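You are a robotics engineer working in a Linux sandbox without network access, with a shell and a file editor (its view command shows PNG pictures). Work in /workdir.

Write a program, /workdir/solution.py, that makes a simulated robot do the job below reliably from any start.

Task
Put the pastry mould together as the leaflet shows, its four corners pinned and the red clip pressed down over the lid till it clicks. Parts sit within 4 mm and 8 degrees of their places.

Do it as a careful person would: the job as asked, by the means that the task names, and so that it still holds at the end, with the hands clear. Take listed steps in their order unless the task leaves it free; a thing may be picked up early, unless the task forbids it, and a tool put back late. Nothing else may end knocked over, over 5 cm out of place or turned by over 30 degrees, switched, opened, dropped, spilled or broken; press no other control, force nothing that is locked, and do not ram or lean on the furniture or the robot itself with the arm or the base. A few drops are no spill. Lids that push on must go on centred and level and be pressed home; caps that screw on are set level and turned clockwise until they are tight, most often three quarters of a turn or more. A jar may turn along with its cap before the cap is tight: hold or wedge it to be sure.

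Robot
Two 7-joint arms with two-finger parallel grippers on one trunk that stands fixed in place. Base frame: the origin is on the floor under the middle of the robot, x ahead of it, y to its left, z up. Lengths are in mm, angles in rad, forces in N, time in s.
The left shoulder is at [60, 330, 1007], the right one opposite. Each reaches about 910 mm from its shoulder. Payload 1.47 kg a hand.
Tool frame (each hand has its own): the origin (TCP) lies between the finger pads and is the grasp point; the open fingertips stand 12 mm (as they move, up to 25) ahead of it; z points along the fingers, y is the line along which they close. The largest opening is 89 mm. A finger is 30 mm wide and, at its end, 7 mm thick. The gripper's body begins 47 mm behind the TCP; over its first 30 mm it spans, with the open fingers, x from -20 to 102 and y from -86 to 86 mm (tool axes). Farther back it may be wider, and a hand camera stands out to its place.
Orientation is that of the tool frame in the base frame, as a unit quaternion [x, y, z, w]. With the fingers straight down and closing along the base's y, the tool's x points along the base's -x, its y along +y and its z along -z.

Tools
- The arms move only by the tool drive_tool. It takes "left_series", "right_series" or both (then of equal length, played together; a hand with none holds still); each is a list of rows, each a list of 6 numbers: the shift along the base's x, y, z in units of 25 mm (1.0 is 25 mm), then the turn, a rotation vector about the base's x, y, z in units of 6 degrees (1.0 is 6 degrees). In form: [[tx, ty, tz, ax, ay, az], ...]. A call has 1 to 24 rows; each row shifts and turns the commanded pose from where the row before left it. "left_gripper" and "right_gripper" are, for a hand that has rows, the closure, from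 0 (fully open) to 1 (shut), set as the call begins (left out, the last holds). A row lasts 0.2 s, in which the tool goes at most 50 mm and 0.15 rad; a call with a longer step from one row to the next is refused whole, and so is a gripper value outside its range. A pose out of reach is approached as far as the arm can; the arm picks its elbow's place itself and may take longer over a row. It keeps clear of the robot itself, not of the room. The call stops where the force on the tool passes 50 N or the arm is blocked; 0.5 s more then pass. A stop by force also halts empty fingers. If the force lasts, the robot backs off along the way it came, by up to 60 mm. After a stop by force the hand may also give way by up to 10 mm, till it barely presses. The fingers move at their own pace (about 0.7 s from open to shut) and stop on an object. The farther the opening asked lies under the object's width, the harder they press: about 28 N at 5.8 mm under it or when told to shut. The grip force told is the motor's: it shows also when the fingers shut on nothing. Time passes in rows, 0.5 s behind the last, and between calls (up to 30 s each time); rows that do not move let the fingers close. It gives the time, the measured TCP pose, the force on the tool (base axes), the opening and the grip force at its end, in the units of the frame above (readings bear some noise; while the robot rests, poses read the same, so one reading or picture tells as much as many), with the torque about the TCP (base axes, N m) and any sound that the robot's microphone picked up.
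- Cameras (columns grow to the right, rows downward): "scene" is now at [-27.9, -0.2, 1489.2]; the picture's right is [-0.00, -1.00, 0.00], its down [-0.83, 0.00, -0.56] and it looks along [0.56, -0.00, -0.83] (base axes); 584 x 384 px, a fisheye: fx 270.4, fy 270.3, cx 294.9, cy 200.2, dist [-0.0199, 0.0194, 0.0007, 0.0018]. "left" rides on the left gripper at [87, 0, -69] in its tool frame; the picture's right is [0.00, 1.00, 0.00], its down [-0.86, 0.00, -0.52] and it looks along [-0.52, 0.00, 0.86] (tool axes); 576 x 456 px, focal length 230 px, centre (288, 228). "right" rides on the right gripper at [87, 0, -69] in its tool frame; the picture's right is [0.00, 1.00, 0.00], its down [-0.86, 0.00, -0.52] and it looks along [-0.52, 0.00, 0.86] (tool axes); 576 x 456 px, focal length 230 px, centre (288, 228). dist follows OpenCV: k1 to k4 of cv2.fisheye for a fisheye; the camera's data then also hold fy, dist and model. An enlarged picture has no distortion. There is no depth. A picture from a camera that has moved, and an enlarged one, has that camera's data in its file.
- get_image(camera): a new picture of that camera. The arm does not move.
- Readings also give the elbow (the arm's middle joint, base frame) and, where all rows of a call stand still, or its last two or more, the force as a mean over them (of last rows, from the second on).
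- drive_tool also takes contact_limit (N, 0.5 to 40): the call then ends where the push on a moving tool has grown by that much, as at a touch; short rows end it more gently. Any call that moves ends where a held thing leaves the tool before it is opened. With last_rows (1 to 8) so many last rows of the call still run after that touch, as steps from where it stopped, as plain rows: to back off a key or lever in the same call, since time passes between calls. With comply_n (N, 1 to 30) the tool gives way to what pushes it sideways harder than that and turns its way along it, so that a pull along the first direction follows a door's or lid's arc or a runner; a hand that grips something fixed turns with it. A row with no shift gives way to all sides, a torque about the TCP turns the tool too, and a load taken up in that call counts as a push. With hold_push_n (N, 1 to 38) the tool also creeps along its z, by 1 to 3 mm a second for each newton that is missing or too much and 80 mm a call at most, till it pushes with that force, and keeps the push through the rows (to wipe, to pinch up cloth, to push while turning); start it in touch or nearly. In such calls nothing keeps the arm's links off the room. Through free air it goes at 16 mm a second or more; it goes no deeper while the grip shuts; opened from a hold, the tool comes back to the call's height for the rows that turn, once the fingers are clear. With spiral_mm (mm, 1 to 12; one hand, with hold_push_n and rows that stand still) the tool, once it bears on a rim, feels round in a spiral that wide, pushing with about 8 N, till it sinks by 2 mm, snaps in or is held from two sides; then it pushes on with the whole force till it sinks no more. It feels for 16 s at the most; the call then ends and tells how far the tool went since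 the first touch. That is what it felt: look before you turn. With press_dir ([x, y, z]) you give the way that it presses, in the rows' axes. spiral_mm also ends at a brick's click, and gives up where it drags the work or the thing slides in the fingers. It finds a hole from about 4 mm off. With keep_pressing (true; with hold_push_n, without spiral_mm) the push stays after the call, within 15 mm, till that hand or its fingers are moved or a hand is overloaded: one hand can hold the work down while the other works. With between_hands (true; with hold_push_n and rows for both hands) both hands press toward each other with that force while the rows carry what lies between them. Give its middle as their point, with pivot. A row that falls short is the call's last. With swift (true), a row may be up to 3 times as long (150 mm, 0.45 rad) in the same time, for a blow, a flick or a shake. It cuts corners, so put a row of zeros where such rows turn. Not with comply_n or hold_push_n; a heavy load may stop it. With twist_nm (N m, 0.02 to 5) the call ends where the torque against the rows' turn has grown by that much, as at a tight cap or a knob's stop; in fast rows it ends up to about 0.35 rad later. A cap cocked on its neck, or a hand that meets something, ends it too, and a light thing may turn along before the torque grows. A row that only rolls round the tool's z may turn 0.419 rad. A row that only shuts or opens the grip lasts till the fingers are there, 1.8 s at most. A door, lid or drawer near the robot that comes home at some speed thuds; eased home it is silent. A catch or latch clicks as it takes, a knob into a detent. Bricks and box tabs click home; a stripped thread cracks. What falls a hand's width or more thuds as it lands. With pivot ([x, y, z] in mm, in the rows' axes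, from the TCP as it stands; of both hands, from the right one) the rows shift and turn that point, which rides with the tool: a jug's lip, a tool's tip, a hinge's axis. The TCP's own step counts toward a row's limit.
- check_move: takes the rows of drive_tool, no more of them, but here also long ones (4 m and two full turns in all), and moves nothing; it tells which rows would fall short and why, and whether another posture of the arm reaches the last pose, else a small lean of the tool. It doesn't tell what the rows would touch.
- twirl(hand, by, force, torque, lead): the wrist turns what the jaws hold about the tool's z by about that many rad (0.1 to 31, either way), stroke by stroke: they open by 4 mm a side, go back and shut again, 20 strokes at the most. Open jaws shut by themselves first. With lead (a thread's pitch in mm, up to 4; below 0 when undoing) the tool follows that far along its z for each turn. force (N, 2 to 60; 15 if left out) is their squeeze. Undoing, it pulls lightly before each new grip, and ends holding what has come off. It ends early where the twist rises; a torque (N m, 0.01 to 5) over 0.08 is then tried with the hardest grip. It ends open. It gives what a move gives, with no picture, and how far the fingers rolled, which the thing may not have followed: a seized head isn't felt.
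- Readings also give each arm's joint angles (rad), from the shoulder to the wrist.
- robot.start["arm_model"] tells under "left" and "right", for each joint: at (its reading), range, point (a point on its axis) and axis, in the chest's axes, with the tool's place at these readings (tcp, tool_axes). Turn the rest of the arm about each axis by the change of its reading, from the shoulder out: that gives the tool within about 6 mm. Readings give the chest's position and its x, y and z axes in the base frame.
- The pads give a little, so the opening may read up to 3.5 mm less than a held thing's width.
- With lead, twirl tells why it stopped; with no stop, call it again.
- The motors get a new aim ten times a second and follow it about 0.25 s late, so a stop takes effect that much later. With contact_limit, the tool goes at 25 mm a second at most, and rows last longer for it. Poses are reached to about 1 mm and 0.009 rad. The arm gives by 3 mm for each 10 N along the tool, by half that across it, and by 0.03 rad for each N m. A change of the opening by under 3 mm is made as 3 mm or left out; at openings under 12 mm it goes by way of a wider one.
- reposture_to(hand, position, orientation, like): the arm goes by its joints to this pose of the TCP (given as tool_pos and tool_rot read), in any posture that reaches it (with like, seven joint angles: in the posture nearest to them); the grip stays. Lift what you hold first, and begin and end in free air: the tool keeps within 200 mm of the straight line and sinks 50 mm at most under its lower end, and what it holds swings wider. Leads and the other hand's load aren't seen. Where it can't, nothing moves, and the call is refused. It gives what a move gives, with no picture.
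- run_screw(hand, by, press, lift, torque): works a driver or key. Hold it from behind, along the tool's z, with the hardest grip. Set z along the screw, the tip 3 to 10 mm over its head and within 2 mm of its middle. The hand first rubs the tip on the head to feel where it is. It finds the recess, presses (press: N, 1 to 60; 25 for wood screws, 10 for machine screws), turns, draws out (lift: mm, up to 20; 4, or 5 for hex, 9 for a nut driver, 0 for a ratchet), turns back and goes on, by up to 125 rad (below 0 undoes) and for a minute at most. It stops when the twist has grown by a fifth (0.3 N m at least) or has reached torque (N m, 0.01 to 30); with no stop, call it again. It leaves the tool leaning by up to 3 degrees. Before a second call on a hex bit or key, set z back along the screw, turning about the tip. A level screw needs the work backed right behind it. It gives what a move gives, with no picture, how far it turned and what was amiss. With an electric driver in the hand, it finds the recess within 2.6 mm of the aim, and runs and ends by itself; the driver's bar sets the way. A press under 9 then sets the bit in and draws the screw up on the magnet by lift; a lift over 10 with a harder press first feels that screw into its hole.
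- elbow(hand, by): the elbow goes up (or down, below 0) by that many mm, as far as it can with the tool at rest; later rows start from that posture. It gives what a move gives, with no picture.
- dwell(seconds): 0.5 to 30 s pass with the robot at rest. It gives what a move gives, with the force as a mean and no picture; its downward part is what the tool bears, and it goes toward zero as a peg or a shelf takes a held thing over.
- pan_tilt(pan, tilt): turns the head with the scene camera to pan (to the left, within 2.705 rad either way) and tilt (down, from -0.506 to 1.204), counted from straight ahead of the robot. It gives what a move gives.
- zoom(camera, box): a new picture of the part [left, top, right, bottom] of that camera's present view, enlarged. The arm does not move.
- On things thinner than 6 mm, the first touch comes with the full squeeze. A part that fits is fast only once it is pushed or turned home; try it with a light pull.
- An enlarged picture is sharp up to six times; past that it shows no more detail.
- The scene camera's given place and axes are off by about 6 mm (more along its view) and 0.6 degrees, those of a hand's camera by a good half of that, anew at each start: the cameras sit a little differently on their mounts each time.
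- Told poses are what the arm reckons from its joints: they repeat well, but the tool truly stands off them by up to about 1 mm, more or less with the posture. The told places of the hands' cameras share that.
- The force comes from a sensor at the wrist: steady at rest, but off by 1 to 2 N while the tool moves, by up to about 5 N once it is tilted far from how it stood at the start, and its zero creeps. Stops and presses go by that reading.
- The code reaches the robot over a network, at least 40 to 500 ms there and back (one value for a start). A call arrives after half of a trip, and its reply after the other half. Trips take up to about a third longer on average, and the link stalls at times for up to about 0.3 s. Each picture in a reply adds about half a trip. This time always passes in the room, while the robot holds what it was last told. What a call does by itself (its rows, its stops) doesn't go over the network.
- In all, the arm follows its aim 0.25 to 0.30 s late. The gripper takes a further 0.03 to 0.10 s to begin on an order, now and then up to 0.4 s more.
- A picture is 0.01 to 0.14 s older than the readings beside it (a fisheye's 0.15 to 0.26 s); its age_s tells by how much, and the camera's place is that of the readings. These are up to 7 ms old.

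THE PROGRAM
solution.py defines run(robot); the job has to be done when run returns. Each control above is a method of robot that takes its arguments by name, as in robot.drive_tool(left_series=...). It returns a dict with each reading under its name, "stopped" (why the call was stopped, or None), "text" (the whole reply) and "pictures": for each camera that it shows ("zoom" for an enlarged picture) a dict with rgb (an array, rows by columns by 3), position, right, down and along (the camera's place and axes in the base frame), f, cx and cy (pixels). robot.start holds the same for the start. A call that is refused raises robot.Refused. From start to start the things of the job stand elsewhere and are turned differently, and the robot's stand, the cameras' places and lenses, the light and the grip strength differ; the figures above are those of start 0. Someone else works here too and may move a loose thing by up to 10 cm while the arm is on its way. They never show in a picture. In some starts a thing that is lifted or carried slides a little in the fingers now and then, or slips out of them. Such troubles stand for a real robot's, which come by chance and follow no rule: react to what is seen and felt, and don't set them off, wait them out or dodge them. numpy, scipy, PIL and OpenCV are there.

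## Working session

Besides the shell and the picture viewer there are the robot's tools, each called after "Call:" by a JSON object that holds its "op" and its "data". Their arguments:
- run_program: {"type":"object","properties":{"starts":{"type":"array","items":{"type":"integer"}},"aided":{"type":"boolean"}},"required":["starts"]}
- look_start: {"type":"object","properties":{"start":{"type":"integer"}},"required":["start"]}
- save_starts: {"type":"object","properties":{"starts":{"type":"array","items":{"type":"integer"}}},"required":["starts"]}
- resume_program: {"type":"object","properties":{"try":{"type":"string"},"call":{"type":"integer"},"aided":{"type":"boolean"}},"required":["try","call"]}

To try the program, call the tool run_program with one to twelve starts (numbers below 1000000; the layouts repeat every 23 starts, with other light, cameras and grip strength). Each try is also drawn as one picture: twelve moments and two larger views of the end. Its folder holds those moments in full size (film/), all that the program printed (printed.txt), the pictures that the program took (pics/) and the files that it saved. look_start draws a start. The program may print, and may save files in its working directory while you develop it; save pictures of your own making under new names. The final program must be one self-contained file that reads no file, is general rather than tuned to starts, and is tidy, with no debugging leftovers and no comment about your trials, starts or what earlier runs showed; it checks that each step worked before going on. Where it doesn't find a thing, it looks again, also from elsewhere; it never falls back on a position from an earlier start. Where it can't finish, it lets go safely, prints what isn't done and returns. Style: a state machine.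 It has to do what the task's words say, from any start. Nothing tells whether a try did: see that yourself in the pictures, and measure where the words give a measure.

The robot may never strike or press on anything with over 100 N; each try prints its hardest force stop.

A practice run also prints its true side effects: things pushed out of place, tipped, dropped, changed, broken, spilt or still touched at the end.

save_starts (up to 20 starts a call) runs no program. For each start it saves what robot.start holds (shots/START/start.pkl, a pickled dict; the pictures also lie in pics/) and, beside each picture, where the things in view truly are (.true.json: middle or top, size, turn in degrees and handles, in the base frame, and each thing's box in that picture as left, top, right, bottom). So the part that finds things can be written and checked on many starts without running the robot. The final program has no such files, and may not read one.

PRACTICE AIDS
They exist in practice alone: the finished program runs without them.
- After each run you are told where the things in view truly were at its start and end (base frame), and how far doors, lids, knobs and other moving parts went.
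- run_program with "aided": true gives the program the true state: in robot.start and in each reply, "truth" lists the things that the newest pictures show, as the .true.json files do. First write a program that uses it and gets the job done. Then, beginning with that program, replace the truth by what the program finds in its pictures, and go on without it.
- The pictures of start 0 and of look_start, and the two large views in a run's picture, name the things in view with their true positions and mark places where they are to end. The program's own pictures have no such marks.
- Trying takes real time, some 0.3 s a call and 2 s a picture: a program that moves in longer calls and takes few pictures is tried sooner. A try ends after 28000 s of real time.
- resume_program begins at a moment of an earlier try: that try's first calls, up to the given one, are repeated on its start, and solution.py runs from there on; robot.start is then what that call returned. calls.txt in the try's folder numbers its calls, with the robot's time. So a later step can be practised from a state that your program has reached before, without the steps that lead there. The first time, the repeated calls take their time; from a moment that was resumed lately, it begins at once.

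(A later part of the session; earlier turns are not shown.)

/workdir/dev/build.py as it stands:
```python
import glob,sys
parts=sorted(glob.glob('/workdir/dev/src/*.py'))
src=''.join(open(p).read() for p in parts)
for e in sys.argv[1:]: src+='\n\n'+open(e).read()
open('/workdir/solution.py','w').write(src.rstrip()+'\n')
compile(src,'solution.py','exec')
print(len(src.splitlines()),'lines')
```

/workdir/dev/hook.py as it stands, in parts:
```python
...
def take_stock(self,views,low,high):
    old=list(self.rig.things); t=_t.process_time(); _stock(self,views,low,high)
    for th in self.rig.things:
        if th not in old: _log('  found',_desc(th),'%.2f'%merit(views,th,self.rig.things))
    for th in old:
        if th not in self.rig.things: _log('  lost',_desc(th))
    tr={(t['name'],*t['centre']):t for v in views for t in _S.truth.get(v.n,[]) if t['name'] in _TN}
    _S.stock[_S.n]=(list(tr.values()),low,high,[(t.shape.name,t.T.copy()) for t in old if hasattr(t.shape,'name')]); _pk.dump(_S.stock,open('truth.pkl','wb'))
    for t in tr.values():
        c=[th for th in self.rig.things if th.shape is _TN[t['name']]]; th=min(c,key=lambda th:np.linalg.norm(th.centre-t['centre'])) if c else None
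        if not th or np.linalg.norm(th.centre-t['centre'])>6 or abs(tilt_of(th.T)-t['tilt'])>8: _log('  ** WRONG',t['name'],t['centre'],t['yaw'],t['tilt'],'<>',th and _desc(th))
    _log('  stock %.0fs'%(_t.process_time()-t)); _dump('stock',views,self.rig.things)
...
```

```bash
cd /workdir; sed -i 's/old=list(self.rig.things); t=_t.process_time(); _stock/old=list(self.rig.things); t0=_t.process_time(); _stock/; s/_log(.  stock %.0fs.%(_t.process_time()-t));/_log("  stock %.0fs"%(_t.process_time()-t0));/' dev/hook.py; grep -n "t0" dev/hook.py; cat dev/mock.py; cat runs/021_start1002/log.txt | grep -v '#' | head -30
```

```text
73:    old=list(self.rig.things); t0=_t.process_time(); _stock(self,views,low,high)
83:    _log("  stock %.0fs"%(_t.process_time()-t0)); _dump('stock',views,self.rig.things)
# offline stand-in: mock.py layout seed [slip rate] [move rate] [scatter] -> /tmp/mock/L_S/
import sys,os,glob,pickle,random,time,traceback
os.environ['OMP_NUM_THREADS']='1'
L,SEED=int(sys.argv[1]),int(sys.argv[2]); SLIP,MOVE,SCAT=(list(map(float,sys.argv[3:]))+[0,0,0])[:3]
D='/tmp/mock/%d_%d'%(L,SEED); os.makedirs(D,exist_ok=True); os.chdir(D)
src=''.join(open(p).read() for p in sorted(glob.glob('/workdir/dev/src/*.py')))+open('/workdir/dev/hook.py').read()
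open('sol.py','w').write(src); exec(compile(src,'sol.py','exec')); cv2.setNumThreads(1)
rnd=np.random.default_rng(SEED)
RGB=dict(wood=(215,165,110),green=(70,115,75),red=(190,35,30),gold=(200,150,30),black=(35,35,44),steel=(200,196,192),white=(240,236,232))
def render(T,f,cx,cy,size,things,near):
    W,H=size; v,u=np.indices((H,W),np.float32); d=np.dstack([(u-cx)/f,(v-cy)/f,np.ones_like(u)])@T[:3,:3].T.astype('f4'); o=T[:3,3]
    z=np.where(d[...,2]<-.01,(740-o[2])/np.minimum(d[...,2],-.01),1e5); p=o+z[...,None]*d
    on=(p[...,0]>near)&(p[...,0]<1060)&(p[...,1]>-540)&(p[...,1]<850)
    im=np.where(on[...,None],np.float32(RGB['wood']),np.float32((60,30,25))); z=np.where(on,z,1e5)
    for th in things:
        sh=th.shape; sol=list(sh.solids)+[m for m in getattr(sh,'drawn',[]) if m not in sh.solids and m.radii]
        base=next((s.colour for s in sh.solids if s.colour),'black') if sh is not PIN else 'steel'
        if sh is LEAFLET: sol=[box(210,1,(0,282),'white',0,turn(X,-20))]
        for s in sol:
            M=th.T@s.T; h=s.half.copy()
            if s.radii: h[:2]=max(s.radii)
            q=apply(inv(T)@M,h*np.array(list(itertools.product((-1,1),repeat=3))))
            if q[:,2].min()<3: continue
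            px=q[:,:2]/q[:,2:]*f+(cx,cy); a=np.maximum(px.min(0),0).astype(int); b=np.minimum(px.max(0)+2,size).astype(int)
            if (b<=a).any(): continue
            sl=np.s_[a[1]:b[1],a[0]:b[0]]; e=apply(inv(M),o).astype('f4'); w=d[sl]@M[:3,:3].astype('f4')+1e-9
            t1,t2=(-h-e)/w,(h-e)/w; lo=np.minimum(t1,t2); t,t9=lo.max(2),np.maximum(t1,t2).min(2); n=np.eye(3)[lo.argmax(2)]; dark=1
            if s.radii:
                k=(s.radii[1]-s.radii[0])/(2*h[2]); r0=np.mean(s.radii)+k*e[2]
                A=w[...,0]**2+w[...,1]**2-(k*w[...,2])**2; B=w[...,0]*e[0]+w[...,1]*e[1]-r0*k*w[...,2]; Q=B*B-A*(e[0]**2+e[1]**2-r0**2)
                ts=(-B-np.sqrt(np.maximum(Q,0)))/A; ps=e+ts[...,None]*w; pc=e+lo[...,2:]*w; rc=np.hypot(pc[...,0],pc[...,1])
                cap=rc<np.mean(s.radii)+k*pc[...,2]; side=(Q>0)&(np.abs(ps[...,2])<h[2])
                t=np.where(cap,lo[...,2],ts); t9=np.where(cap|side,1e9,-1); n=np.where(cap[...,None],Z,unit(ps*(1,1,0)))
                for end,r in s.bores: dark=np.where(cap&(rc<r)&(pc[...,2]*end>0),.55,dark)
                if s not in sh.solids: dark=.25
            hit=(t<t9)&(t>0)&(t<z[sl]); z[sl][hit]=t[hit]
            shade=(.5+.55*np.abs(n@(M[:3,:3].T@unit(np.array([.2,.45,.85])))))*dark*(1 if s.colour else .9)
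            im[sl][hit]=(shade[...,None]*RGB[s.colour or base])[hit]
    return np.clip(cv2.GaussianBlur(im,(0,0),.8)+rnd.normal(0,1.5,(H,W,1)),0,255).astype('u1')
class Mock:
    class Refused(Exception): pass
    def __init__(s):
        s.start=pickle.load(open('/workdir/shots/%d/start.pkl'%L,'rb')); s.r=dict(s.start); s.clock=0; s.n=0
        s.things=[Thing(_SH[n],T) for n,T in pickle.load(open('/workdir/data/scene%d.pkl'%L,'rb'))[0]]
        s.sole=s.things[0]; s.near=s.things[1].centre[0]-340; s.seated={}
        class R: robot=s; readings=s.r
        s.arms={h:Arm(R,h,k) for h,k in(('left',1),('right',-1))}; s.held={}
        s.err={c:step_pose(rnd.normal(0,1,6)*np.repeat([m,a*DEG],3)) for c,m,a in(('left',2,.2),('right',2,.2),('scene',3.5,.35))}
        for th in s.things[3:]:
            if th.shape in TIPS and rnd.random()<SCAT: s.drop(th,100)
    def others(s,th): return [t for t in s.things if t is not th]
    def drop(s,th,far,keep=False):
        s.seated.pop(th,None); c=th.centre
        for k in range(3000):
            tips=TIPS[th.shape]+FALLEN.get(th.shape,()); tip=87 if th.shape is PIN else rnd.choice([t for t in tips if t!=40])
            rest=resting(th.shape,tip)
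            if keep: rest=pose(rot=th.T[:3,:3])@pose(-th.shape.centre); rest=shifted(rest,-Z*apply(rest,th.shape.skin)[:,2].min())
            T=pose((*(c[:2]+rnd.normal(0,far*(1+k/300)/2,2)),740))@turn(Z,rnd.normal(0,20) if keep else rnd.uniform(0,360))@rest
            for up in(0,12):
                P=apply(shifted(T,up*Z),th.shape.skin); boards=[b for b in s.things if b.shape in BASES[1:]]
                if P[:,0].min()>s.near+10 and P[:,0].max()<790 and -470<P[:,1].min() and P[:,1].max()<620 and distances(P+.5*Z,s.others(th)).min()>0.4 and distances(P+Z,[t for t in s.others(th) if t not in boards]).min()>4 and(not up or (distances(P*(1,1,0)+745*Z,boards)<0).mean()>.8):
                    th.T=shifted(T,up*Z); _log('  ** now',_desc(th)); return
    def seat(s,th,lateral,height):
        for p in leaflet_steps(s.sole):
            if p.shape is th.shape:
                sh,a=p.misfit(th,s.sole)
                if np.hypot(*sh[:2])<lateral and a<8 and -6<sh[2]<height: return p,sh
        return None,None
    def free(s,th):
        p,sh=s.seat(th,3,4)
        if p: th.T=min((p.goal(s.sole)@y for y in symmetries(th.shape)),key=lambda T:apart(T,th.T)[1]); s.seated[th]=p; return
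        T=min((squared(th,r,740) for r in rests(th.shape)),key=lambda T:apart(T,th.T)[0]/5+apart(T,th.T)[1]/10)
        if apart(T,th.T)[0]<8 and apart(T,th.T)[1]<15 and not(th.shape is PIN and tilt_of(T)<10): th.T=T
        elif th.shape is PIN and tilt_of(th.T)<8 and distances(th.skin[-5:],[s.things[1]]).min()<0: pass
        else:
            if th.skin[:,2].min()>765: _log('  ** DROPPED',_desc(th))
            s.drop(th,15)
    def put(s,h,T):
        s.r[h+'_tool_pos']=T[:3,3].copy(); s.r[h+'_tool_rot']=Rotation.from_matrix(T[:3,:3]).as_quat()
        if h in s.held: s.held[h][0].T=T@s.held[h][1]
    def depth(s,h):
        a=s.arms[h]; th=s.held.get(h,[None])[0]; o=[t for t in s.things if t is not th]
        def deep(P,o): return -min(distances(P,o,3).min(),P[:,2].min()-740)
        d=deep(apply(a.T,hand_shape(round(a.gap)).skin),o+s.arms['left' if h=='right' else 'right'].body())
        if th:
            p,sh=s.seat(th,2.3,100)
            if th.shape is PIN and tilt_of(th.T)<8: o=[t for t in o if t.shape is not LID_BOARD]
            d=max(d,-sh[2] if p else deep(th.skin,o))
        return d
    def reply(s,stopped=None,text='',**k):
        s.n+=1; s.clock+=1.5
        if rnd.random()<MOVE:
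            th=rnd.choice([t for t in s.things if t.shape in TIPS])
            if th not in s.seated and th.shape is not PIN and all(np.linalg.norm(a.T[:3,3]-th.centre)>150 for a in s.arms.values()): _log('  ** moved',_desc(th)); s.drop(th,90,True)
        return dict(s.r,stopped=stopped,text=text,clock=s.clock,pictures=k)
    def mishap(s,h):
        if h in s.held and len({id(v[0]) for v in s.held.values()})==len(s.held) and s.held[h][0].shape is not SOLE and rnd.random()<SLIP:
            th,H=s.held[h]
            if rnd.random()<.5: s.held[h]=th,pose((rnd.normal(0,2),0,abs(rnd.normal(0,2))))@turn(Y,rnd.normal(0,4))@H; s.put(h,s.arms[h].T); _log('  ** slid')
            else: del s.held[h]; _log('  ** slipped',_desc(th)); s.drop(th,50); s.r[h+'_finger_gap']=0; return 'the held thing left the tool'
    def grip(s,h,gap):
        a=s.arms[h]
        if h in s.held and gap>a.gap+1:
            th=s.held.pop(h)[0]
            if all(v[0] is not th for v in s.held.values()): s.free(th)
        elif h in s.held: return
        elif gap<1:
            c=[(inv(th.T@y@g.pick)@a.T,th,y,g) for th in s.things if th.shape in GRIPS and np.linalg.norm(th.centre-a.T[:3,3])<130 for g in GRIPS[th.shape] for y in symmetries(th.shape)]
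            c=[(apart(e[0],np.eye(4))[0]/6+apart(e[0],np.eye(4))[1]/(12 if not e[1].shape.symmetry else 5),*e) for e in c if np.linalg.norm(e[0][:3,3])<12]
            if c and min(e[0] for e in c)<2.2:
                _,res,th,y,g=min(c,key=lambda e:e[0]); res=pose(res[:3,3]*(1,0,1),spin(rotvec(res[:3,:3])*(0,1,0)))
                s.held[h]=th,inv(y@g.T@res); gap=g.width-.3; s.seated.pop(th,None); s.put(h,a.T)
        s.r[h+'_finger_gap']=gap
    def drive_tool(s,contact_limit=None,hold_push_n=None,press_dir=None,**k):
        h='left' if 'left_series' in k else 'right'; a=s.arms[h]; rows=np.array(k[h+'_series']); stop=None
        if len(rows)>24 or np.linalg.norm(rows[:,:3],axis=1).max()>2 or np.linalg.norm(rows[:,3:],axis=1).max()*6*DEG>.15: raise s.Refused('step')
        if h+'_gripper' in k: s.grip(h,88.8*(1-k[h+'_gripper']))
        if hold_push_n: return s.reply(text='heard: snap' if hold_push_n>20 else '')
        d0=max(0,s.depth(h)); worst=0
        for row in rows:
            A=a.T; B=pose(A[:3,3]+25*row[:3],spin(row[3:]*6*DEG)@A[:3,:3])
            for T in between(A,B,max(1,math.ceil(apart(A,B)[0]/(.8 if contact_limit else 8)))):
                s.put(h,T); d=s.depth(h); worst=max(worst,d-d0)
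                if contact_limit and d>d0+.3: stop='the force on the tool changed by as much as was asked'; break
            if stop: break
        if worst>1.5: _log('  ** COLLISION %.1f'%worst)
        q,miss=a.chain.solve(a.T[None],a.q[None],12); s.r[h+'_joint angles']=q[0]
        if miss[0]>3 or abs(q[0,6])>a.chain.high[6]: _log('  ** OUT OF REACH',miss,q)
        return s.reply(stop or(s.mishap(h) if np.abs(rows).sum()>1 else None))
    def reposture_to(s,hand,position,orientation,like):
        a=s.arms[hand]; worst=-9
        for T in a.chain.forward(np.linspace(a.q,like,30))[0]: s.put(hand,T); worst=max(worst,s.depth(hand))
        if worst>0: _log('  ** COLLISION swing %.1f'%worst)
        s.put(hand,pose(position,Rotation.from_quat(orientation).as_matrix())); s.r[hand+'_joint angles']=np.array(like)
        return s.reply(s.mishap(hand))
    def pan_tilt(s,**k): return s.reply()
    def dwell(s,**k): return s.reply()
    def get_image(s,camera): return s.reply(scene=s.start['pictures']['scene'])
    def zoom(s,camera,box):
        lens=s.start['pictures'][camera]; P=(np.reshape(box,(2,2))-(lens['cx'],lens['cy']))/lens['f']
        if camera=='scene':
            T=pose_of(lens); c=P.mean(0); r=np.linalg.norm(c)+1e-9; c=c*math.tan(r)/r; half=(P[1]-P[0])/2/math.cos(r)**1.5; P=np.array([c-half,c+half]); size=(584,584)
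        else: T=s.arms[camera].T@s.arms[camera].camera; size=(576,456)
        f=size[0]/(P[1,0]-P[0,0]); cx,cy=-f*P[0]
        rgb=render(T@s.err[camera],f,cx,cy,size,s.things+[Thing(hand_shape(round(a.gap)),a.T) for a in s.arms.values()],s.near)
        if os.environ.get('PICS'): cv2.imwrite('%d.png'%(s.n+1),rgb[...,::-1])
        return s.reply(zoom=dict(rgb=rgb,position=T[:3,3],right=T[:3,0],down=T[:3,1],along=T[:3,2],f=f,cx=cx,cy=cy))
m=Mock(); t0=time.time(); sys.stdout=open('printed.txt','w')
try: run(m)
except Exception: traceback.print_exc(file=sys.stdout)
print('MOCK seated %d/12 calls %d %.0fs'%(len(m.seated),m.n,time.time()-t0)); sys.stdout.flush()
  confirm sole [599.  148.5 746. ] yaw 90.9 tilt 0.0 moved 0.0 0.0 0.65 True
  confirm lid board [ 609.3 -145.9  762. ] yaw -90.1 tilt 0.0 moved 0.2 0.0 0.44 0.32 True
  confirm wall board [630.6 439.4 745.5] yaw 99.6 tilt 0.0 moved 0.0 0.0 0.61 True
  found lid [ 697.7 -146.2  763.7] yaw 89.8 tilt 0.0 0.72
  found clip [ 554.3 -231.4  805.3] yaw 90.6 tilt 0.0 0.47
  found long wall [624.2 453.4 787.1] yaw -85.1 tilt 0.1 0.67
  found long wall [733.7 370.1 787. ] yaw 85.1 tilt 0.1 0.65
  found short wall [572.3 598.8 753.8] yaw 131.0 tilt 104.8 0.54
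  found short wall [808.8 533.8 748.7] yaw -98.9 tilt 86.0 0.49
  found pin [614.7 -49.4 791.8] yaw -0.0 tilt 0.0 0.54
  found pin [ 614.6 -139.   791.8] yaw 0.0 tilt 0.0 0.46
  found pin [614.8 -94.1 791.8] yaw 0.0 tilt 0.0 0.45
  found pin [ 614.5 -184.   791.8] yaw 0.0 tilt 0.0 0.45
  found chimney [539.6 -51.  770. ] yaw -0.0 tilt 0.0 0.63
  found chimney [ 566.3 -177.4  770.1] yaw -0.0 tilt 0.0 0.60
```

```bash
cd /workdir; sed -i "s#+open('/workdir/dev/hook.py').read()#+open('/workdir/dev/hook.py').read()+(open('/workdir/dev/drop.py').read() if os.environ.get('DROP') else '')#" dev/mock.py; (DROP=1 timeout 500 python3 dev/mock.py 0 1000 & DROP=1 timeout 500 python3 dev/mock.py 2 3000; wait); cat /tmp/mock/0_1000/printed.txt /tmp/mock/2_3000/printed.txt
```

```text
Traceback (most recent call last):
  File "/workdir/dev/mock.py", line 149, in <module>
    try: run(m)
         ~~~^^^
  File "sol.py", line 2230, in run
    Job(robot).run()
    ~~~~~~~~~~~~~~^^
  File "sol.py", line 1710, in run
    state = state()
  File "sol.py", line 2267, in g
    try: r=f(self,*a,**k)
           ~^^^^^^^^^^^^^
  File "sol.py", line 2096, in set_down
    arm.travel(shifted(self.goal, 30 * Z) @ inv(arm.hold), straight=450 if part.shape is SOLE else 130)
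    ~~~~~~~~~~^^^^^^^^^^^^^^^^^^^^^^^^^^^^^^^^^^^^^^^^^^^^^^^^^^^^^^^^^^^^^^^^^^^^^^^^^^^^^^^^^^^^^^^^^
  File "sol.py", line 1336, in travel
    self.follow(route)
    ~~~~~~~~~~~^^^^^^^
  File "sol.py", line 2376, in follow
    try: self.rows(shifted(self.aim,50*d),2,**{self.side+'_gripper':float(max(0,1-(w+14)/FULL_GAP))})
         ~~~~~~~~~^^^^^^^^^^^^^^^^^^^^^^^^^^^^^^^^^^^^^^^^^^^^^^^^^^^^^^^^^^^^^^^^^^^^^^^^^^^^^^^^^^^
  File "sol.py", line 1155, in rows
    return self.move("drive_tool", goal, **{f"{self.side}_series": [row.tolist()] * count}, **options)
           ~~~~~~~~~^^^^^^^^^^^^^^^^^^^^^^^^^^^^^^^^^^^^^^^^^^^^^^^^^^^^^^^^^^^^^^^^^^^^^^^^^^^^^^^^^^
  File "sol.py", line 1140, in move
    stopped = self.rig.call(control, **arguments)["stopped"]
              ~~~~~~~~~~~~~^^^^^^^^^^^^^^^^^^^^^^
  File "sol.py", line 2241, in call
    try: r=_call(self,control,**a)
           ~~~~~^^^^^^^^^^^^^^^^^^
  File "sol.py", line 1045, in call
    reply = getattr(self.robot, control)(**arguments)
  File "/workdir/dev/mock.py", line 117, in drive_tool
    if h+'_gripper' in k: s.grip(h,88.8*(1-k[h+'_gripper']))
                          ~~~~~~^^^^^^^^^^^^^^^^^^^^^^^^^^^^
  File "/workdir/dev/mock.py", line 105, in grip
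    if all(v[0] is not th for v in s.held.values()): s.free(th)
                                                     ~~~~~~^^^^
  File "/workdir/dev/mock.py", line 77, in free
    s.drop(th,15)
    ~~~~~~^^^^^^^
  File "/workdir/dev/mock.py", line 55, in drop
    tips=TIPS[th.shape]+FALLEN.get(th.shape,()); tip=87 if th.shape is PIN else rnd.choice([t for t in tips if t!=40])
         ~~~~^^^^^^^^^^
KeyError: <__main__.Shape object at 0x7fea6d78bc50>
MOCK seated 0/12 calls 46 21s
Looking again: the lid slipped (forced).
Looking again: the chimney slipped (forced).
Looking again: the clip slipped (forced).
Looking again: no hand can take the lid.
Not done: lid, clip, chimney, chimney
MOCK seated 4/12 calls 448 115s
```

```bash
cd /workdir; grep -v '^     #' /tmp/mock/2_3000/log.txt | grep -v 'gauge\|confirm' | sed -n '45,200p' | cut -c1-190
```

```text
== choose #153 long wall
  plan long wall [647.2 401.7 787.1] yaw -75.7 tilt 0.0 left w 3 gap 25 skew 0 feel False lean 0 cost 0.1 aside False 0.1s
== approach #153 long wall
== grasp #157 long wall
== carry #162 long wall
== insert #162 long wall
  height long wall [-0. -0. -0.]
== release #175 long wall
  misfit [0.  0.  0.2] 0.05874329433140419 OK m 0.73
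== choose #179 long wall
  plan short wall [ 439.8 -279.9  775. ] yaw 90.1 tilt 0.0 right w 3 gap 25 skew 0 feel False lean 0 cost 0.0 aside False 0.3s
== approach #179 short wall
== grasp #184 short wall
== carry #189 short wall
== insert #189 short wall
  height short wall [-0.   0.1 -0.3]
== release #203 short wall
  misfit [0.  0.1 0.1] 0.1140547818634178 OK m 0.76
== choose #207 short wall
  plan short wall [622.  220.1 787.1] yaw -48.6 tilt 0.0 left w 3 gap 25 skew 0 feel False lean 0 cost 0.3 aside False 0.3s
== approach #207 short wall
== grasp #212 short wall
== carry #217 short wall
== insert #217 short wall
  height short wall [ 0.   0.1 -0.8]
== release #232 short wall
  misfit [-0.   0.1  0.1] 0.08989145427300232 OK m 0.75
== choose #236 short wall
  plan lid [ 747.  -295.1  763.6] yaw 89.8 tilt 0.0 right w 10.8 gap 32.8 skew 0 feel False lean 0 cost 0.0 aside False 0.1s
== approach #236 lid
== grasp #242 lid
== carry #247 lid
== insert #247 lid
  ** forced drop lid [ 694.9 -250.9  872.3] yaw 67.3 tilt 0.1
  ** DROPPED lid [ 694.8 -251.1  874.3] yaw 67.3 tilt 0.1
  ** now lid [ 710.5 -254.   764.7] yaw 88.9 tilt 157.0
!! TROUBLE the lid slipped (forced)
== recover #251 lid
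== seek #251 lid
  found lid [ 711.  -253.9  762.7] yaw 88.9 tilt 157.0 0.67
  lost lid [ 694.9 -250.9  872.3] yaw 67.3 tilt 0.1
  stock 4s
== choose #262 lid
  plan chimney [ 770.4 -174.3  767.9] yaw -0.0 tilt 0.0 right w 26.5 gap 46.5 skew 0 feel False lean 18 cost 2.5 aside True 0.9s
== approach #262 chimney
== grasp #267 chimney
== carry #272 chimney
== set_down #272 chimney
  ** forced drop chimney [722.1 -92.6 859.7] yaw 35.5 tilt 1.8
  ** DROPPED chimney [721.6 -93.  861.8] yaw 20.5 tilt 1.8
  ** now chimney [728.5 -75.4 758. ] yaw 25.2 tilt 180.0
!! TROUBLE the chimney slipped (forced)
== recover #276 chimney
== seek #278 chimney
  found chimney [729.2 -75.1 755.9] yaw 180.0 tilt 180.0 0.74
  lost chimney [722.1 -92.6 859.7] yaw 35.5 tilt 1.8
  stock 3s
== choose #288 chimney
  plan clip [ 604.2 -379.9  803.2] yaw 90.0 tilt 0.0 right w 27.6 gap 49.6 skew 0 feel False lean 0 cost 0.0 aside True 0.7s
== approach #288 clip
== grasp #292 clip
== carry #297 clip
== set_down #297 clip
  ** forced drop clip [ 505.8 -287.6  909.9] yaw 90.0 tilt 0.0
  ** DROPPED clip [ 505.8 -287.8  912. ] yaw 90.0 tilt 0.0
  ** now clip [ 501.1 -296.9  793.2] yaw -13.9 tilt 0.0
!! TROUBLE the clip slipped (forced)
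== recover #301 clip
== seek #301 clip
  found clip [ 501.6 -297.2  791.2] yaw 166.1 tilt 0.0 0.75
  lost clip [ 505.8 -287.6  909.9] yaw 90.0 tilt 0.0
  stock 4s
== choose #312 clip
  plan pin [ 664.9 -287.3  789.7] yaw -0.0 tilt 0.0 right w 11 gap 31 skew 0 feel False lean 45 cost 5.2 aside True 1.5s
== approach #312 pin
== choose #316 pin
  plan pin [ 664.7 -332.2  789.7] yaw -0.0 tilt 0.0 right w 11 gap 31 skew 0 feel False lean 45 cost 5.2 aside True 1.2s
== approach #316 pin
== grasp #319 pin
== carry #324 pin
== set_down #324 pin
== seek #335 pin
  stock 3s
== choose #346 pin
  plan pin [ 664.4 -242.1  789.7] yaw -0.0 tilt 0.0 right w 11 gap 31 skew 0 feel False lean 45 cost 5.2 aside True 1.5s
== approach #346 pin
== grasp #351 pin
== carry #356 pin
== set_down #356 pin
== seek #367 pin
  stock 4s
== choose #378 pin
  plan pin [ 664.2 -287.1  789.7] yaw -0.0 tilt 0.0 right w 11 gap 31 skew 0 feel False lean 45 cost 5.2 aside True 1.4s
== approach #378 pin
== grasp #382 pin
== carry #387 pin
== set_down #387 pin
== seek #397 pin
  stock 3s
== choose #408 pin
  plan pin [ 664.4 -197.3  789.7] yaw -0.0 tilt 0.0 right w 11 gap 31 skew 0 feel False lean 45 cost 5.3 aside True 1.5s
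== approach #408 pin
== grasp #412 pin
== carry #417 pin
== set_down #417 pin
== seek #427 pin
  stock 4s
== choose #437 pin
!! TROUBLE no hand can take the lid
== recover #437 lid
== seek #437 lid
  stock 3s
== choose #447 lid
== give_up #447 lid
```

```bash
cd /workdir; python3 dev/build.py dev/hook.py dev/drop.py
```

```text
2392 lines
```

Call:
{"op": "run_program", "data": {"starts": [1002,1003,1005,2001,2004,3000,3003,3004], "aided": true}}

```text
start 1002: the program ran to its end; ended at 1165 s after 625 calls; force stops 0; side effects: pm side1 was dropped, not set down; pm side0 was dropped, not set down; pm sole was dropped, not set down; picture: runs/022_start1002/film.png
truly, at the start (base frame, mm): mould sole middle [599.0, 149.0, 746.0], turned -89.0 degrees; long mould wall middle [733.0, 370.0, 787.0], turned 85.0 degrees; short mould wall middle [573.0, 599.0, 753.0], turned 131.0 degrees; long mould wall middle [624.0, 453.0, 787.0], turned -85.0 degrees; short mould wall middle [809.0, 534.0, 748.0], turned -99.0 degrees; corner pin middle [615.0, -47.0, 792.0], turned -90.0 degrees; corner pin middle [615.0, -92.0, 792.0], turned -90.0 degrees; corner pin middle [615.0, -137.0, 792.0], turned -90.0 degrees; corner pin middle [615.0, -182.0, 792.0], turned -90.0 degrees; mould lid middle [698.0, -145.0, 763.0], turned -90.0 degrees; pastry chimney middle [540.0, -50.0, 770.0], turned -90.0 degrees; pastry chimney middle [567.0, -176.0, 770.0], turned 126.0 degrees; lid clip middle [555.0, -230.0, 805.0], turned -90.0 degrees; mould lid board middle [610.0, -145.0, 762.0], turned -90.0 degrees; mould wall board middle [631.0, 440.0, 746.0], turned -80.0 degrees
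truly, at the end (base frame, mm): mould sole middle [360.0, -39.0, 746.0], turned 90.0 degrees; long mould wall middle [398.0, -39.0, 782.0], turned -90.0 degrees; short mould wall middle [361.0, -132.0, 782.0], turned 180.0 degrees; long mould wall middle [323.0, -39.0, 782.0], turned 90.0 degrees; short mould wall middle [856.0, 249.0, 758.0], turned 154.0 degrees; corner pin middle [615.0, -47.0, 792.0], turned -90.0 degrees; corner pin middle [616.0, -92.0, 792.0], turned -90.0 degrees; corner pin middle [615.0, -137.0, 792.0], turned -90.0 degrees; corner pin middle [615.0, -182.0, 792.0], turned -90.0 degrees; mould lid middle [698.0, -145.0, 763.0], turned -90.0 degrees; pastry chimney middle [540.0, -50.0, 770.0], turned -90.0 degrees; pastry chimney middle [567.0, -176.0, 770.0], turned 126.0 degrees; lid clip middle [555.0, -230.0, 805.0], turned -90.0 degrees; mould wall board middle [631.0, 440.0, 746.0], turned -80.0 degrees
Looking again: the sole slipped out of the left hand.
Looking again: the long wall slipped (forced).
Looking again: the long wall slipped (forced).
Looking again: the long wall slipped out of the right hand.
Looking again: the long wall slipped out of the right hand.
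Looking again: the long wall slipped out of the left hand.
Looking again: the left arm was stopped: stopped in row 1 (left hand): the held thing left the tool; the commanded pose is now the measured one.
Looking again: the long wall slipped (forced).
Looking again: the short wall slipped (forced).
Looking again: the short wall slipped out of the right hand.
Looking again: the short wall slipped (forced).
Looking again: the short wall slipped out of the left hand.
Looking again: the left arm does not get to where it should.
Looking again: the short wall slipped (forced).
Looking again: the left arm finds no clear way.
Looking again: the left arm finds no clear way.
Looking again: the left arm finds no clear way.
Looking again: the left arm finds no clear way.
Looking again: the left arm finds no clear way.
Looking again: the left arm finds no clear way.
Looking again: the left arm finds no clear way.
Looking again: the left arm finds no clear way.
Looking again: the left arm finds no clear way.
Looking again: the left arm finds no clear way.
Looking again: the left arm finds no clear way.
Looking again: the left arm finds no clear way.
Looking again: the left arm finds no clear way.
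Looking again: the left arm finds no clear way.
Looking again: the left arm finds no clear way.
Looking again: the left arm finds no clear way.
Looking again: the left arm finds no clear way.
Looking again: the left arm finds no clear way.
Looking again: the left arm finds no clear way.
Looking again: the left arm finds no clear way.
Looking again: the left arm finds no clear way.
Looking again: the left arm finds no clear way.
Looking again: the left arm finds no clear way.
Looking again: the left arm finds no clear way.
Looking again: the left arm finds no clear way.
Looking again: the left arm finds no clear way.
The left arm stays where it is: the left arm finds no clear way.
Not done: short wall

start 1003: the program ran to its end; ended at 1044 s after 605 calls; force stops 0; side effects: none; picture: runs/022_start1003/film.png
truly, at the start (base frame, mm): mould sole middle [590.0, 45.0, 746.0], turned -90.0 degrees; long mould wall middle [711.0, 272.0, 787.0], turned -109.0 degrees; short mould wall middle [518.0, 389.0, 787.0], turned -134.0 degrees; long mould wall middle [630.0, 269.0, 787.0], turned 92.0 degrees; short mould wall middle [596.0, 473.0, 787.0], turned 74.0 degrees; corner pin middle [615.0, -147.0, 792.0], turned -90.0 degrees; corner pin middle [615.0, -192.0, 792.0], turned -90.0 degrees; corner pin middle [615.0, -237.0, 792.0], turned -90.0 degrees; corner pin middle [615.0, -282.0, 792.0], turned -90.0 degrees; mould lid middle [698.0, -245.0, 763.0], turned -90.0 degrees; pastry chimney middle [542.0, -258.0, 770.0], turned 86.0 degrees; pastry chimney middle [573.0, -211.0, 770.0], turned 56.0 degrees; lid clip middle [555.0, -330.0, 805.0], turned -90.0 degrees; mould lid board middle [610.0, -245.0, 762.0], turned -90.0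 degrees
truly, at the end (base frame, mm): mould sole middle [381.0, 39.0, 746.0], turned -90.0 degrees; long mould wall middle [419.0, 39.0, 782.0], turned -90.0 degrees; short mould wall middle [382.0, 132.0, 782.0], turned -1.0 degrees; long mould wall middle [343.0, 40.0, 782.0], turned 89.0 degrees; short mould wall middle [379.0, -54.0, 782.0], turned 179.0 degrees; corner pin middle [615.0, -147.0, 792.0], turned -90.0 degrees; corner pin middle [615.0, -192.0, 792.0], turned -90.0 degrees; corner pin middle [615.0, -237.0, 792.0], turned -90.0 degrees; corner pin middle [615.0, -282.0, 792.0], turned -90.0 degrees; mould lid middle [698.0, -245.0, 763.0], turned -90.0 degrees; pastry chimney middle [542.0, -258.0, 770.0], turned 86.0 degrees; pastry chimney middle [573.0, -211.0, 770.0], turned 56.0 degrees; lid clip middle [555.0, -330.0, 805.0], turned -90.0 degrees
Looking again: the long wall slipped (forced).
Looking again: the long wall slipped (forced).
Looking again: the left hand did not close rightly on the long wall.
Looking again: the long wall slipped (forced).
Looking again: the long wall met something over its place.
Looking again: the long wall slipped (forced).
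Looking again: the short wall slipped (forced).
Looking again: the short wall slipped (forced).
Looking again: the short wall slipped (forced).
The mould is put together.

start 1005: the program ran to its end; ended at 341 s after 209 calls; force stops 0; side effects: pm side1 was dropped, not set down; pm side0 was dropped, not set down; picture: runs/022_start1005/film.png
truly, at the start (base frame, mm): mould sole middle [606.0, 77.0, 746.0], turned -87.0 degrees; long mould wall middle [736.0, 260.0, 787.0], turned 97.0 degrees; short mould wall middle [533.0, 348.0, 787.0], turned 116.0 degrees; long mould wall middle [617.0, 369.0, 787.0], turned 88.0 degrees; short mould wall middle [747.0, 427.0, 787.0], turned 91.0 degrees; corner pin middle [615.0, -147.0, 792.0], turned -90.0 degrees; corner pin middle [615.0, -192.0, 792.0], turned -90.0 degrees; corner pin middle [615.0, -237.0, 792.0], turned -90.0 degrees; corner pin middle [615.0, -282.0, 792.0], turned -90.0 degrees; mould lid middle [698.0, -245.0, 763.0], turned -90.0 degrees; pastry chimney middle [729.0, -102.0, 758.0], turned 172.0 degrees; pastry chimney middle [550.0, -276.0, 770.0], turned 19.0 degrees; lid clip middle [555.0, -330.0, 805.0], turned -90.0 degrees; mould lid board middle [610.0, -245.0, 762.0], turned -90.0 degrees; mould wall board middle [614.0, 369.0, 746.0], turned -92.0 degrees
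truly, at the end (base frame, mm): mould sole middle [380.0, 39.0, 746.0], turned 90.0 degrees; long mould wall middle [418.0, 39.0, 782.0], turned -90.0 degrees; short mould wall middle [533.0, 348.0, 787.0], turned 116.0 degrees; long mould wall middle [427.0, 261.0, 754.0], turned 147.0 degrees; short mould wall middle [747.0, 427.0, 787.0], turned 91.0 degrees; corner pin middle [615.0, -147.0, 792.0], turned -90.0 degrees; corner pin middle [615.0, -192.0, 792.0], turned -90.0 degrees; corner pin middle [615.0, -237.0, 792.0], turned -90.0 degrees; corner pin middle [615.0, -282.0, 792.0], turned -90.0 degrees; mould lid middle [698.0, -245.0, 763.0], turned -90.0 degrees; pastry chimney middle [729.0, -102.0, 758.0], turned 172.0 degrees; pastry chimney middle [550.0, -276.0, 770.0], turned 19.0 degrees; lid clip middle [555.0, -330.0, 805.0], turned -90.0 degrees; mould wall board middle [614.0, 369.0, 746.0], turned -92.0 degrees
Looking again: the long wall slipped (forced).
Looking again: the long wall slipped (forced).
Looking again: the long wall slipped (forced).
Looking again: the long wall slipped (forced).
Looking again: the left arm finds no clear way.
Looking again: the left arm finds no clear way.
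Looking again: the left arm finds no clear way.
Looking again: the left arm finds no clear way.
Looking again: the left arm finds no clear way.
Looking again: the left arm finds no clear way.
Looking again: the left arm finds no clear way.
Looking again: the left arm finds no clear way.
Looking again: the left arm finds no clear way.
Looking again: the left arm finds no clear way.
Looking again: the left arm finds no clear way.
Looking again: the left arm finds no clear way.
Looking again: the left arm finds no clear way.
Looking again: the left arm finds no clear way.
Looking again: the left arm finds no clear way.
Looking again: the left arm finds no clear way.
Looking again: the left arm finds no clear way.
Looking again: the left arm finds no clear way.
Looking again: the left arm finds no clear way.
Looking again: the left arm finds no clear way.
Looking again: the left arm finds no clear way.
Looking again: the left arm finds no clear way.
Looking again: the left arm finds no clear way.
Looking again: the left arm finds no clear way.
Looking again: the left arm finds no clear way.
Looking again: the left arm finds no clear way.
Looking again: the left arm finds no clear way.
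Looking again: the left arm finds no clear way.
Looking again: the left arm finds no clear way.
Looking again: the left arm finds no clear way.
Looking again: the left arm finds no clear way.
Looking again: the left arm finds no clear way.
Looking again: the left arm finds no clear way.
Looking again: the left arm finds no clear way.
Looking again: the left arm finds no clear way.
Looking again: the left arm finds no clear way.
The left arm stays where it is: the left arm finds no clear way.
Not done: long wall, short wall, short wall

start 2001: the program ran to its end; ended at 997 s after 587 calls; force stops 0; side effects: none; picture: runs/022_start2001/film.png
truly, at the start (base frame, mm): mould sole middle [641.0, 20.0, 746.0], turned -88.0 degrees; long mould wall middle [797.0, 365.0, 787.0], turned 104.0 degrees; short mould wall middle [766.0, 137.0, 748.0], turned 165.0 degrees; long mould wall middle [701.0, 410.0, 787.0], turned 101.0 degrees; short mould wall middle [689.0, 236.0, 787.0], turned -18.0 degrees; corner pin middle [665.0, -197.0, 792.0], turned -90.0 degrees; corner pin middle [665.0, -242.0, 792.0], turned -90.0 degrees; corner pin middle [665.0, -287.0, 792.0], turned -90.0 degrees; corner pin middle [665.0, -332.0, 792.0], turned -90.0 degrees; mould lid middle [748.0, -295.0, 763.0], turned -90.0 degrees; pastry chimney middle [726.0, -166.0, 770.0], turned -99.0 degrees; pastry chimney middle [628.0, -453.0, 752.0], turned 77.0 degrees; lid clip middle [605.0, -380.0, 805.0], turned -90.0 degrees
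truly, at the end (base frame, mm): mould sole middle [381.0, 39.0, 746.0], turned 90.0 degrees; long mould wall middle [343.0, 39.0, 782.0], turned 90.0 degrees; short mould wall middle [381.0, 131.0, 782.0], turned 1.0 degrees; long mould wall middle [419.0, 40.0, 782.0], turned -90.0 degrees; short mould wall middle [382.0, -54.0, 782.0], turned -179.0 degrees; corner pin middle [451.0, 42.0, 748.0], turned 15.0 degrees; corner pin middle [424.0, -57.0, 797.0], turned -45.0 degrees; corner pin middle [449.0, 156.0, 749.0], turned -110.0 degrees; corner pin middle [422.0, 136.0, 797.0], turned -135.0 degrees; mould lid middle [748.0, -295.0, 763.0], turned -90.0 degrees; pastry chimney middle [726.0, -166.0, 770.0], turned -99.0 degrees; pastry chimney middle [628.0, -453.0, 752.0], turned 77.0 degrees; lid clip middle [605.0, -380.0, 805.0], turned -90.0 degrees; mould wall board middle [668.0, 313.0, 746.0], turned -93.0 degrees
Looking again: the pin slipped (forced).
Looking again: the pin slipped (forced).
Looking again: the pin slipped out of the right hand.
Looking again: the pin slipped (forced).
Looking again: the pin slipped (forced).
Looking again: the pin slipped (forced).
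Looking again: the left hand did not close rightly on the pin.
Looking again: no hand can take the pin.
Looking again: the left hand did not close rightly on the pin.
Looking again: the pin slipped (forced).
Looking again: the left arm finds no clear way.
Looking again: the left arm finds no clear way.
Looking again: the left arm finds no clear way.
Looking again: the left arm finds no clear way.
Looking again: the left arm finds no clear way.
Looking again: the left arm finds no clear way.
Looking again: the left arm finds no clear way.
Looking again: the left arm finds no clear way.
Looking again: the left arm finds no clear way.
Looking again: the left arm finds no clear way.
Looking again: the left arm finds no clear way.
Looking again: the left arm finds no clear way.
Looking again: the left arm finds no clear way.
Looking again: the left arm finds no clear way.
Looking again: the left arm finds no clear way.
Looking again: the left arm finds no clear way.
Looking again: the left arm finds no clear way.
Looking again: the left arm finds no clear way.
Looking again: the left arm finds no clear way.
Looking again: the left arm finds no clear way.
Looking again: the left arm finds no clear way.
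Looking again: the left arm finds no clear way.
Looking again: the left arm finds no clear way.
Looking again: the left arm finds no clear way.
Looking again: the left arm finds no clear way.
Looking again: the left arm finds no clear way.
Looking again: the left arm finds no clear way.
Looking again: the left arm finds no clear way.
Looking again: the left arm finds no clear way.
Looking again: the left arm finds no clear way.
The left arm stays where it is: the left arm finds no clear way.
Not done: pin, pin

start 2004: the program ran to its end; ended at 1106 s after 619 calls; force stops 0; side effects: none; picture: runs/022_start2004/film.png
truly, at the start (base frame, mm): mould sole middle [590.0, 95.0, 746.0], turned -90.0 degrees; long mould wall middle [526.0, 484.0, 787.0], turned -91.0 degrees; short mould wall middle [533.0, 335.0, 787.0], turned 174.0 degrees; long mould wall middle [638.0, 382.0, 787.0], turned -90.0 degrees; short mould wall middle [564.0, 421.0, 787.0], turned 86.0 degrees; corner pin middle [615.0, -97.0, 792.0], turned -90.0 degrees; corner pin middle [615.0, -142.0, 792.0], turned -90.0 degrees; corner pin middle [615.0, -187.0, 792.0], turned -90.0 degrees; corner pin middle [615.0, -232.0, 792.0], turned -90.0 degrees; mould lid middle [698.0, -195.0, 763.0], turned -90.0 degrees; pastry chimney middle [611.0, -57.0, 758.0], turned 105.0 degrees; pastry chimney middle [563.0, -162.0, 770.0], turned 136.0 degrees; lid clip middle [555.0, -280.0, 805.0], turned -90.0 degrees; mould wall board middle [619.0, 374.0, 746.0], turned -96.0 degrees; mould lid board middle [610.0, -195.0, 762.0], turned -90.0 degrees
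truly, at the end (base frame, mm): mould sole middle [360.0, -39.0, 746.0], turned -90.0 degrees; long mould wall middle [322.0, -39.0, 782.0], turned 90.0 degrees; short mould wall middle [359.0, -131.0, 782.0], turned 179.0 degrees; long mould wall middle [398.0, -38.0, 782.0], turned -90.0 degrees; short mould wall middle [361.0, 54.0, 782.0], turned 1.0 degrees; corner pin middle [489.0, -59.0, 746.0], turned 106.0 degrees; corner pin middle [468.0, -55.0, 746.0], turned 104.0 degrees; corner pin middle [401.0, -136.0, 797.0], turned 96.0 degrees; corner pin middle [403.0, 59.0, 797.0], turned -113.0 degrees; mould lid middle [698.0, -195.0, 763.0], turned -90.0 degrees; pastry chimney middle [611.0, -57.0, 758.0], turned 105.0 degrees; pastry chimney middle [400.0, 159.0, 758.0], turned 135.0 degrees; lid clip middle [530.0, 140.0, 793.0], turned -90.0 degrees
Looking again: the pin slipped (forced).
Looking again: the pin slipped (forced).
Looking again: the pin slipped (forced).
Looking again: the pin slipped (forced).
Looking again: the pin slipped (forced).
Looking again: no hand can take the pin.
Looking again: no hand can take the pin.
Looking again: no hand can take the pin.
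Looking again: no hand can take the pin.
Looking again: no hand can take the pin.
Looking again: no hand can take the pin.
Looking again: no hand can take the pin.
Looking again: no hand can take the pin.
Looking again: no hand can take the pin.
Not done: pin, pin

start 3000: the program ran to its end; ended at 804 s after 430 calls; force stops 0; side effects: none; picture: runs/022_start3000/film.png
truly, at the start (base frame, mm): mould sole middle [602.0, 161.0, 746.0], turned -89.0 degrees; long mould wall middle [503.0, 565.0, 787.0], turned 47.0 degrees; short mould wall middle [620.0, 348.0, 787.0], turned -91.0 degrees; long mould wall middle [469.0, 403.0, 787.0], turned -9.0 degrees; short mould wall middle [636.0, 554.0, 787.0], turned -105.0 degrees; corner pin middle [615.0, -47.0, 792.0], turned -90.0 degrees; corner pin middle [615.0, -92.0, 792.0], turned -90.0 degrees; corner pin middle [615.0, -137.0, 792.0], turned -90.0 degrees; corner pin middle [615.0, -182.0, 792.0], turned -90.0 degrees; mould lid middle [698.0, -145.0, 763.0], turned -90.0 degrees; pastry chimney middle [518.0, -172.0, 770.0], turned 157.0 degrees; pastry chimney middle [663.0, -292.0, 758.0], turned 95.0 degrees; lid clip middle [555.0, -230.0, 805.0], turned -90.0 degrees; mould lid board middle [610.0, -145.0, 762.0], turned -90.0 degrees; mould wall board middle [588.0, 439.0, 746.0], turned -91.0 degrees
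truly, at the end (base frame, mm): mould sole middle [360.0, 40.0, 746.0], turned 90.0 degrees; long mould wall middle [322.0, 40.0, 782.0], turned 90.0 degrees; short mould wall middle [359.0, -52.0, 782.0], turned 179.0 degrees; long mould wall middle [398.0, 41.0, 782.0], turned -90.0 degrees; short mould wall middle [359.0, 133.0, 782.0], turned 0.0 degrees; corner pin middle [612.0, -46.0, 792.0], turned -93.0 degrees; corner pin middle [615.0, -91.0, 792.0], turned -90.0 degrees; corner pin middle [616.0, -136.0, 792.0], turned -90.0 degrees; corner pin middle [614.0, -182.0, 792.0], turned -90.0 degrees; mould lid middle [716.0, -52.0, 763.0], turned -91.0 degrees; pastry chimney middle [517.0, -172.0, 770.0], turned 157.0 degrees; pastry chimney middle [663.0, -292.0, 758.0], turned 95.0 degrees; lid clip middle [555.0, -230.0, 805.0], turned -90.0 degrees
Looking again: the lid slipped (forced).
Looking again: the right hand did not close rightly on the lid.
Looking again: the right arm does not get to where it should.
Looking again: the right hand did not close rightly on the lid.
Looking again: the right hand did not close rightly on the lid.
Looking again: the right hand did not close rightly on the lid.
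Looking again: the right hand did not close rightly on the lid.
Looking again: the right hand did not close rightly on the lid.
Looking again: the right hand did not close rightly on the lid.
Not done: lid, clip, chimney, chimney

start 3003: the program ran to its end; ended at 1051 s after 654 calls; force stops 0; side effects: none; picture: runs/022_start3003/film.png
truly, at the start (base frame, mm): mould sole middle [599.0, 149.0, 746.0], turned -89.0 degrees; long mould wall middle [733.0, 370.0, 787.0], turned 85.0 degrees; short mould wall middle [573.0, 599.0, 753.0], turned 131.0 degrees; long mould wall middle [624.0, 453.0, 787.0], turned -85.0 degrees; corner pin middle [615.0, -47.0, 792.0], turned -90.0 degrees; corner pin middle [615.0, -92.0, 792.0], turned -90.0 degrees; corner pin middle [615.0, -137.0, 792.0], turned -90.0 degrees; corner pin middle [615.0, -182.0, 792.0], turned -90.0 degrees; mould lid middle [698.0, -145.0, 763.0], turned -90.0 degrees; pastry chimney middle [540.0, -50.0, 770.0], turned -90.0 degrees; pastry chimney middle [567.0, -176.0, 770.0], turned 126.0 degrees; lid clip middle [555.0, -230.0, 805.0], turned -90.0 degrees; mould lid board middle [610.0, -145.0, 762.0], turned -90.0 degrees; mould leaflet middle [882.0, -69.0, 873.0], turned -95.0 degrees
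truly, at the end (base frame, mm): mould sole middle [360.0, 40.0, 746.0], turned 90.0 degrees; long mould wall middle [323.0, 40.0, 782.0], turned 90.0 degrees; short mould wall middle [362.0, -53.0, 782.0], turned 180.0 degrees; long mould wall middle [399.0, 41.0, 782.0], turned -90.0 degrees; short mould wall middle [361.0, 132.0, 782.0], turned 0.0 degrees; corner pin middle [615.0, -47.0, 792.0], turned -90.0 degrees; corner pin middle [615.0, -92.0, 792.0], turned -90.0 degrees; corner pin middle [615.0, -137.0, 792.0], turned -90.0 degrees; corner pin middle [615.0, -182.0, 792.0], turned -90.0 degrees; mould lid middle [356.0, -147.0, 753.0], turned 167.0 degrees; pastry chimney middle [540.0, -50.0, 770.0], turned -90.0 degrees; pastry chimney middle [567.0, -176.0, 770.0], turned 126.0 degrees; lid clip middle [555.0, -230.0, 805.0], turned -90.0 degrees
Looking again: the sole slipped out of the left hand.
Looking again: the short wall slipped out of the left hand.
Looking again: the lid is not seen in the hand.
Looking again: the lid slipped (forced).
Looking again: the lid slipped (forced).
Looking again: no hand can take the lid.
Looking again: the long wall has left its place.
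Looking again: the long wall has left its place.
Looking again: the mould seems to have been disturbed.
Looking again: no hand can take the lid.
Looking again: no hand can take the lid.
Looking again: no hand can take the lid.
Looking again: no hand can take the lid.
Looking again: no hand can take the lid.
Looking again: no hand can take the lid.
Not done: lid, clip, chimney, chimney

start 3004: the program ran to its end; ended at 758 s after 445 calls; force stops 0; side effects: none; picture: runs/022_start3004/film.png
truly, at the start (base frame, mm): mould sole middle [590.0, 45.0, 746.0], turned -90.0 degrees; long mould wall middle [711.0, 272.0, 787.0], turned -109.0 degrees; short mould wall middle [518.0, 389.0, 787.0], turned -134.0 degrees; long mould wall middle [630.0, 269.0, 787.0], turned 92.0 degrees; short mould wall middle [596.0, 473.0, 787.0], turned 74.0 degrees; corner pin middle [615.0, -147.0, 792.0], turned -90.0 degrees; corner pin middle [615.0, -192.0, 792.0], turned -90.0 degrees; corner pin middle [615.0, -237.0, 792.0], turned -90.0 degrees; corner pin middle [615.0, -282.0, 792.0], turned -90.0 degrees; mould lid middle [698.0, -245.0, 763.0], turned -90.0 degrees; pastry chimney middle [542.0, -258.0, 770.0], turned 86.0 degrees; pastry chimney middle [573.0, -211.0, 770.0], turned 56.0 degrees; lid clip middle [555.0, -330.0, 805.0], turned -90.0 degrees; mould lid board middle [610.0, -245.0, 762.0], turned -90.0 degrees; mould leaflet middle [901.0, -166.0, 873.0], turned -86.0 degrees; mould wall board middle [599.0, 345.0, 746.0], turned -100.0 degrees
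truly, at the end (base frame, mm): mould sole middle [380.0, 40.0, 746.0], turned 90.0 degrees; long mould wall middle [342.0, 39.0, 782.0], turned 90.0 degrees; short mould wall middle [379.0, -52.0, 782.0], turned 180.0 degrees; long mould wall middle [417.0, 40.0, 782.0], turned -90.0 degrees; short mould wall middle [379.0, 132.0, 782.0], turned 0.0 degrees; corner pin middle [615.0, -147.0, 792.0], turned -90.0 degrees; corner pin middle [615.0, -192.0, 792.0], turned -90.0 degrees; corner pin middle [616.0, -236.0, 792.0], turned -89.0 degrees; corner pin middle [616.0, -279.0, 792.0], turned -74.0 degrees; mould lid middle [547.0, -260.0, 802.0], turned 0.0 degrees; pastry chimney middle [522.0, -326.0, 764.0], turned 22.0 degrees; pastry chimney middle [573.0, -211.0, 770.0], turned 56.0 degrees; lid clip middle [555.0, -337.0, 806.0], turned -90.0 degrees
Looking again: the lid slipped (forced).
Not done: lid, clip, chimney, chimney
```

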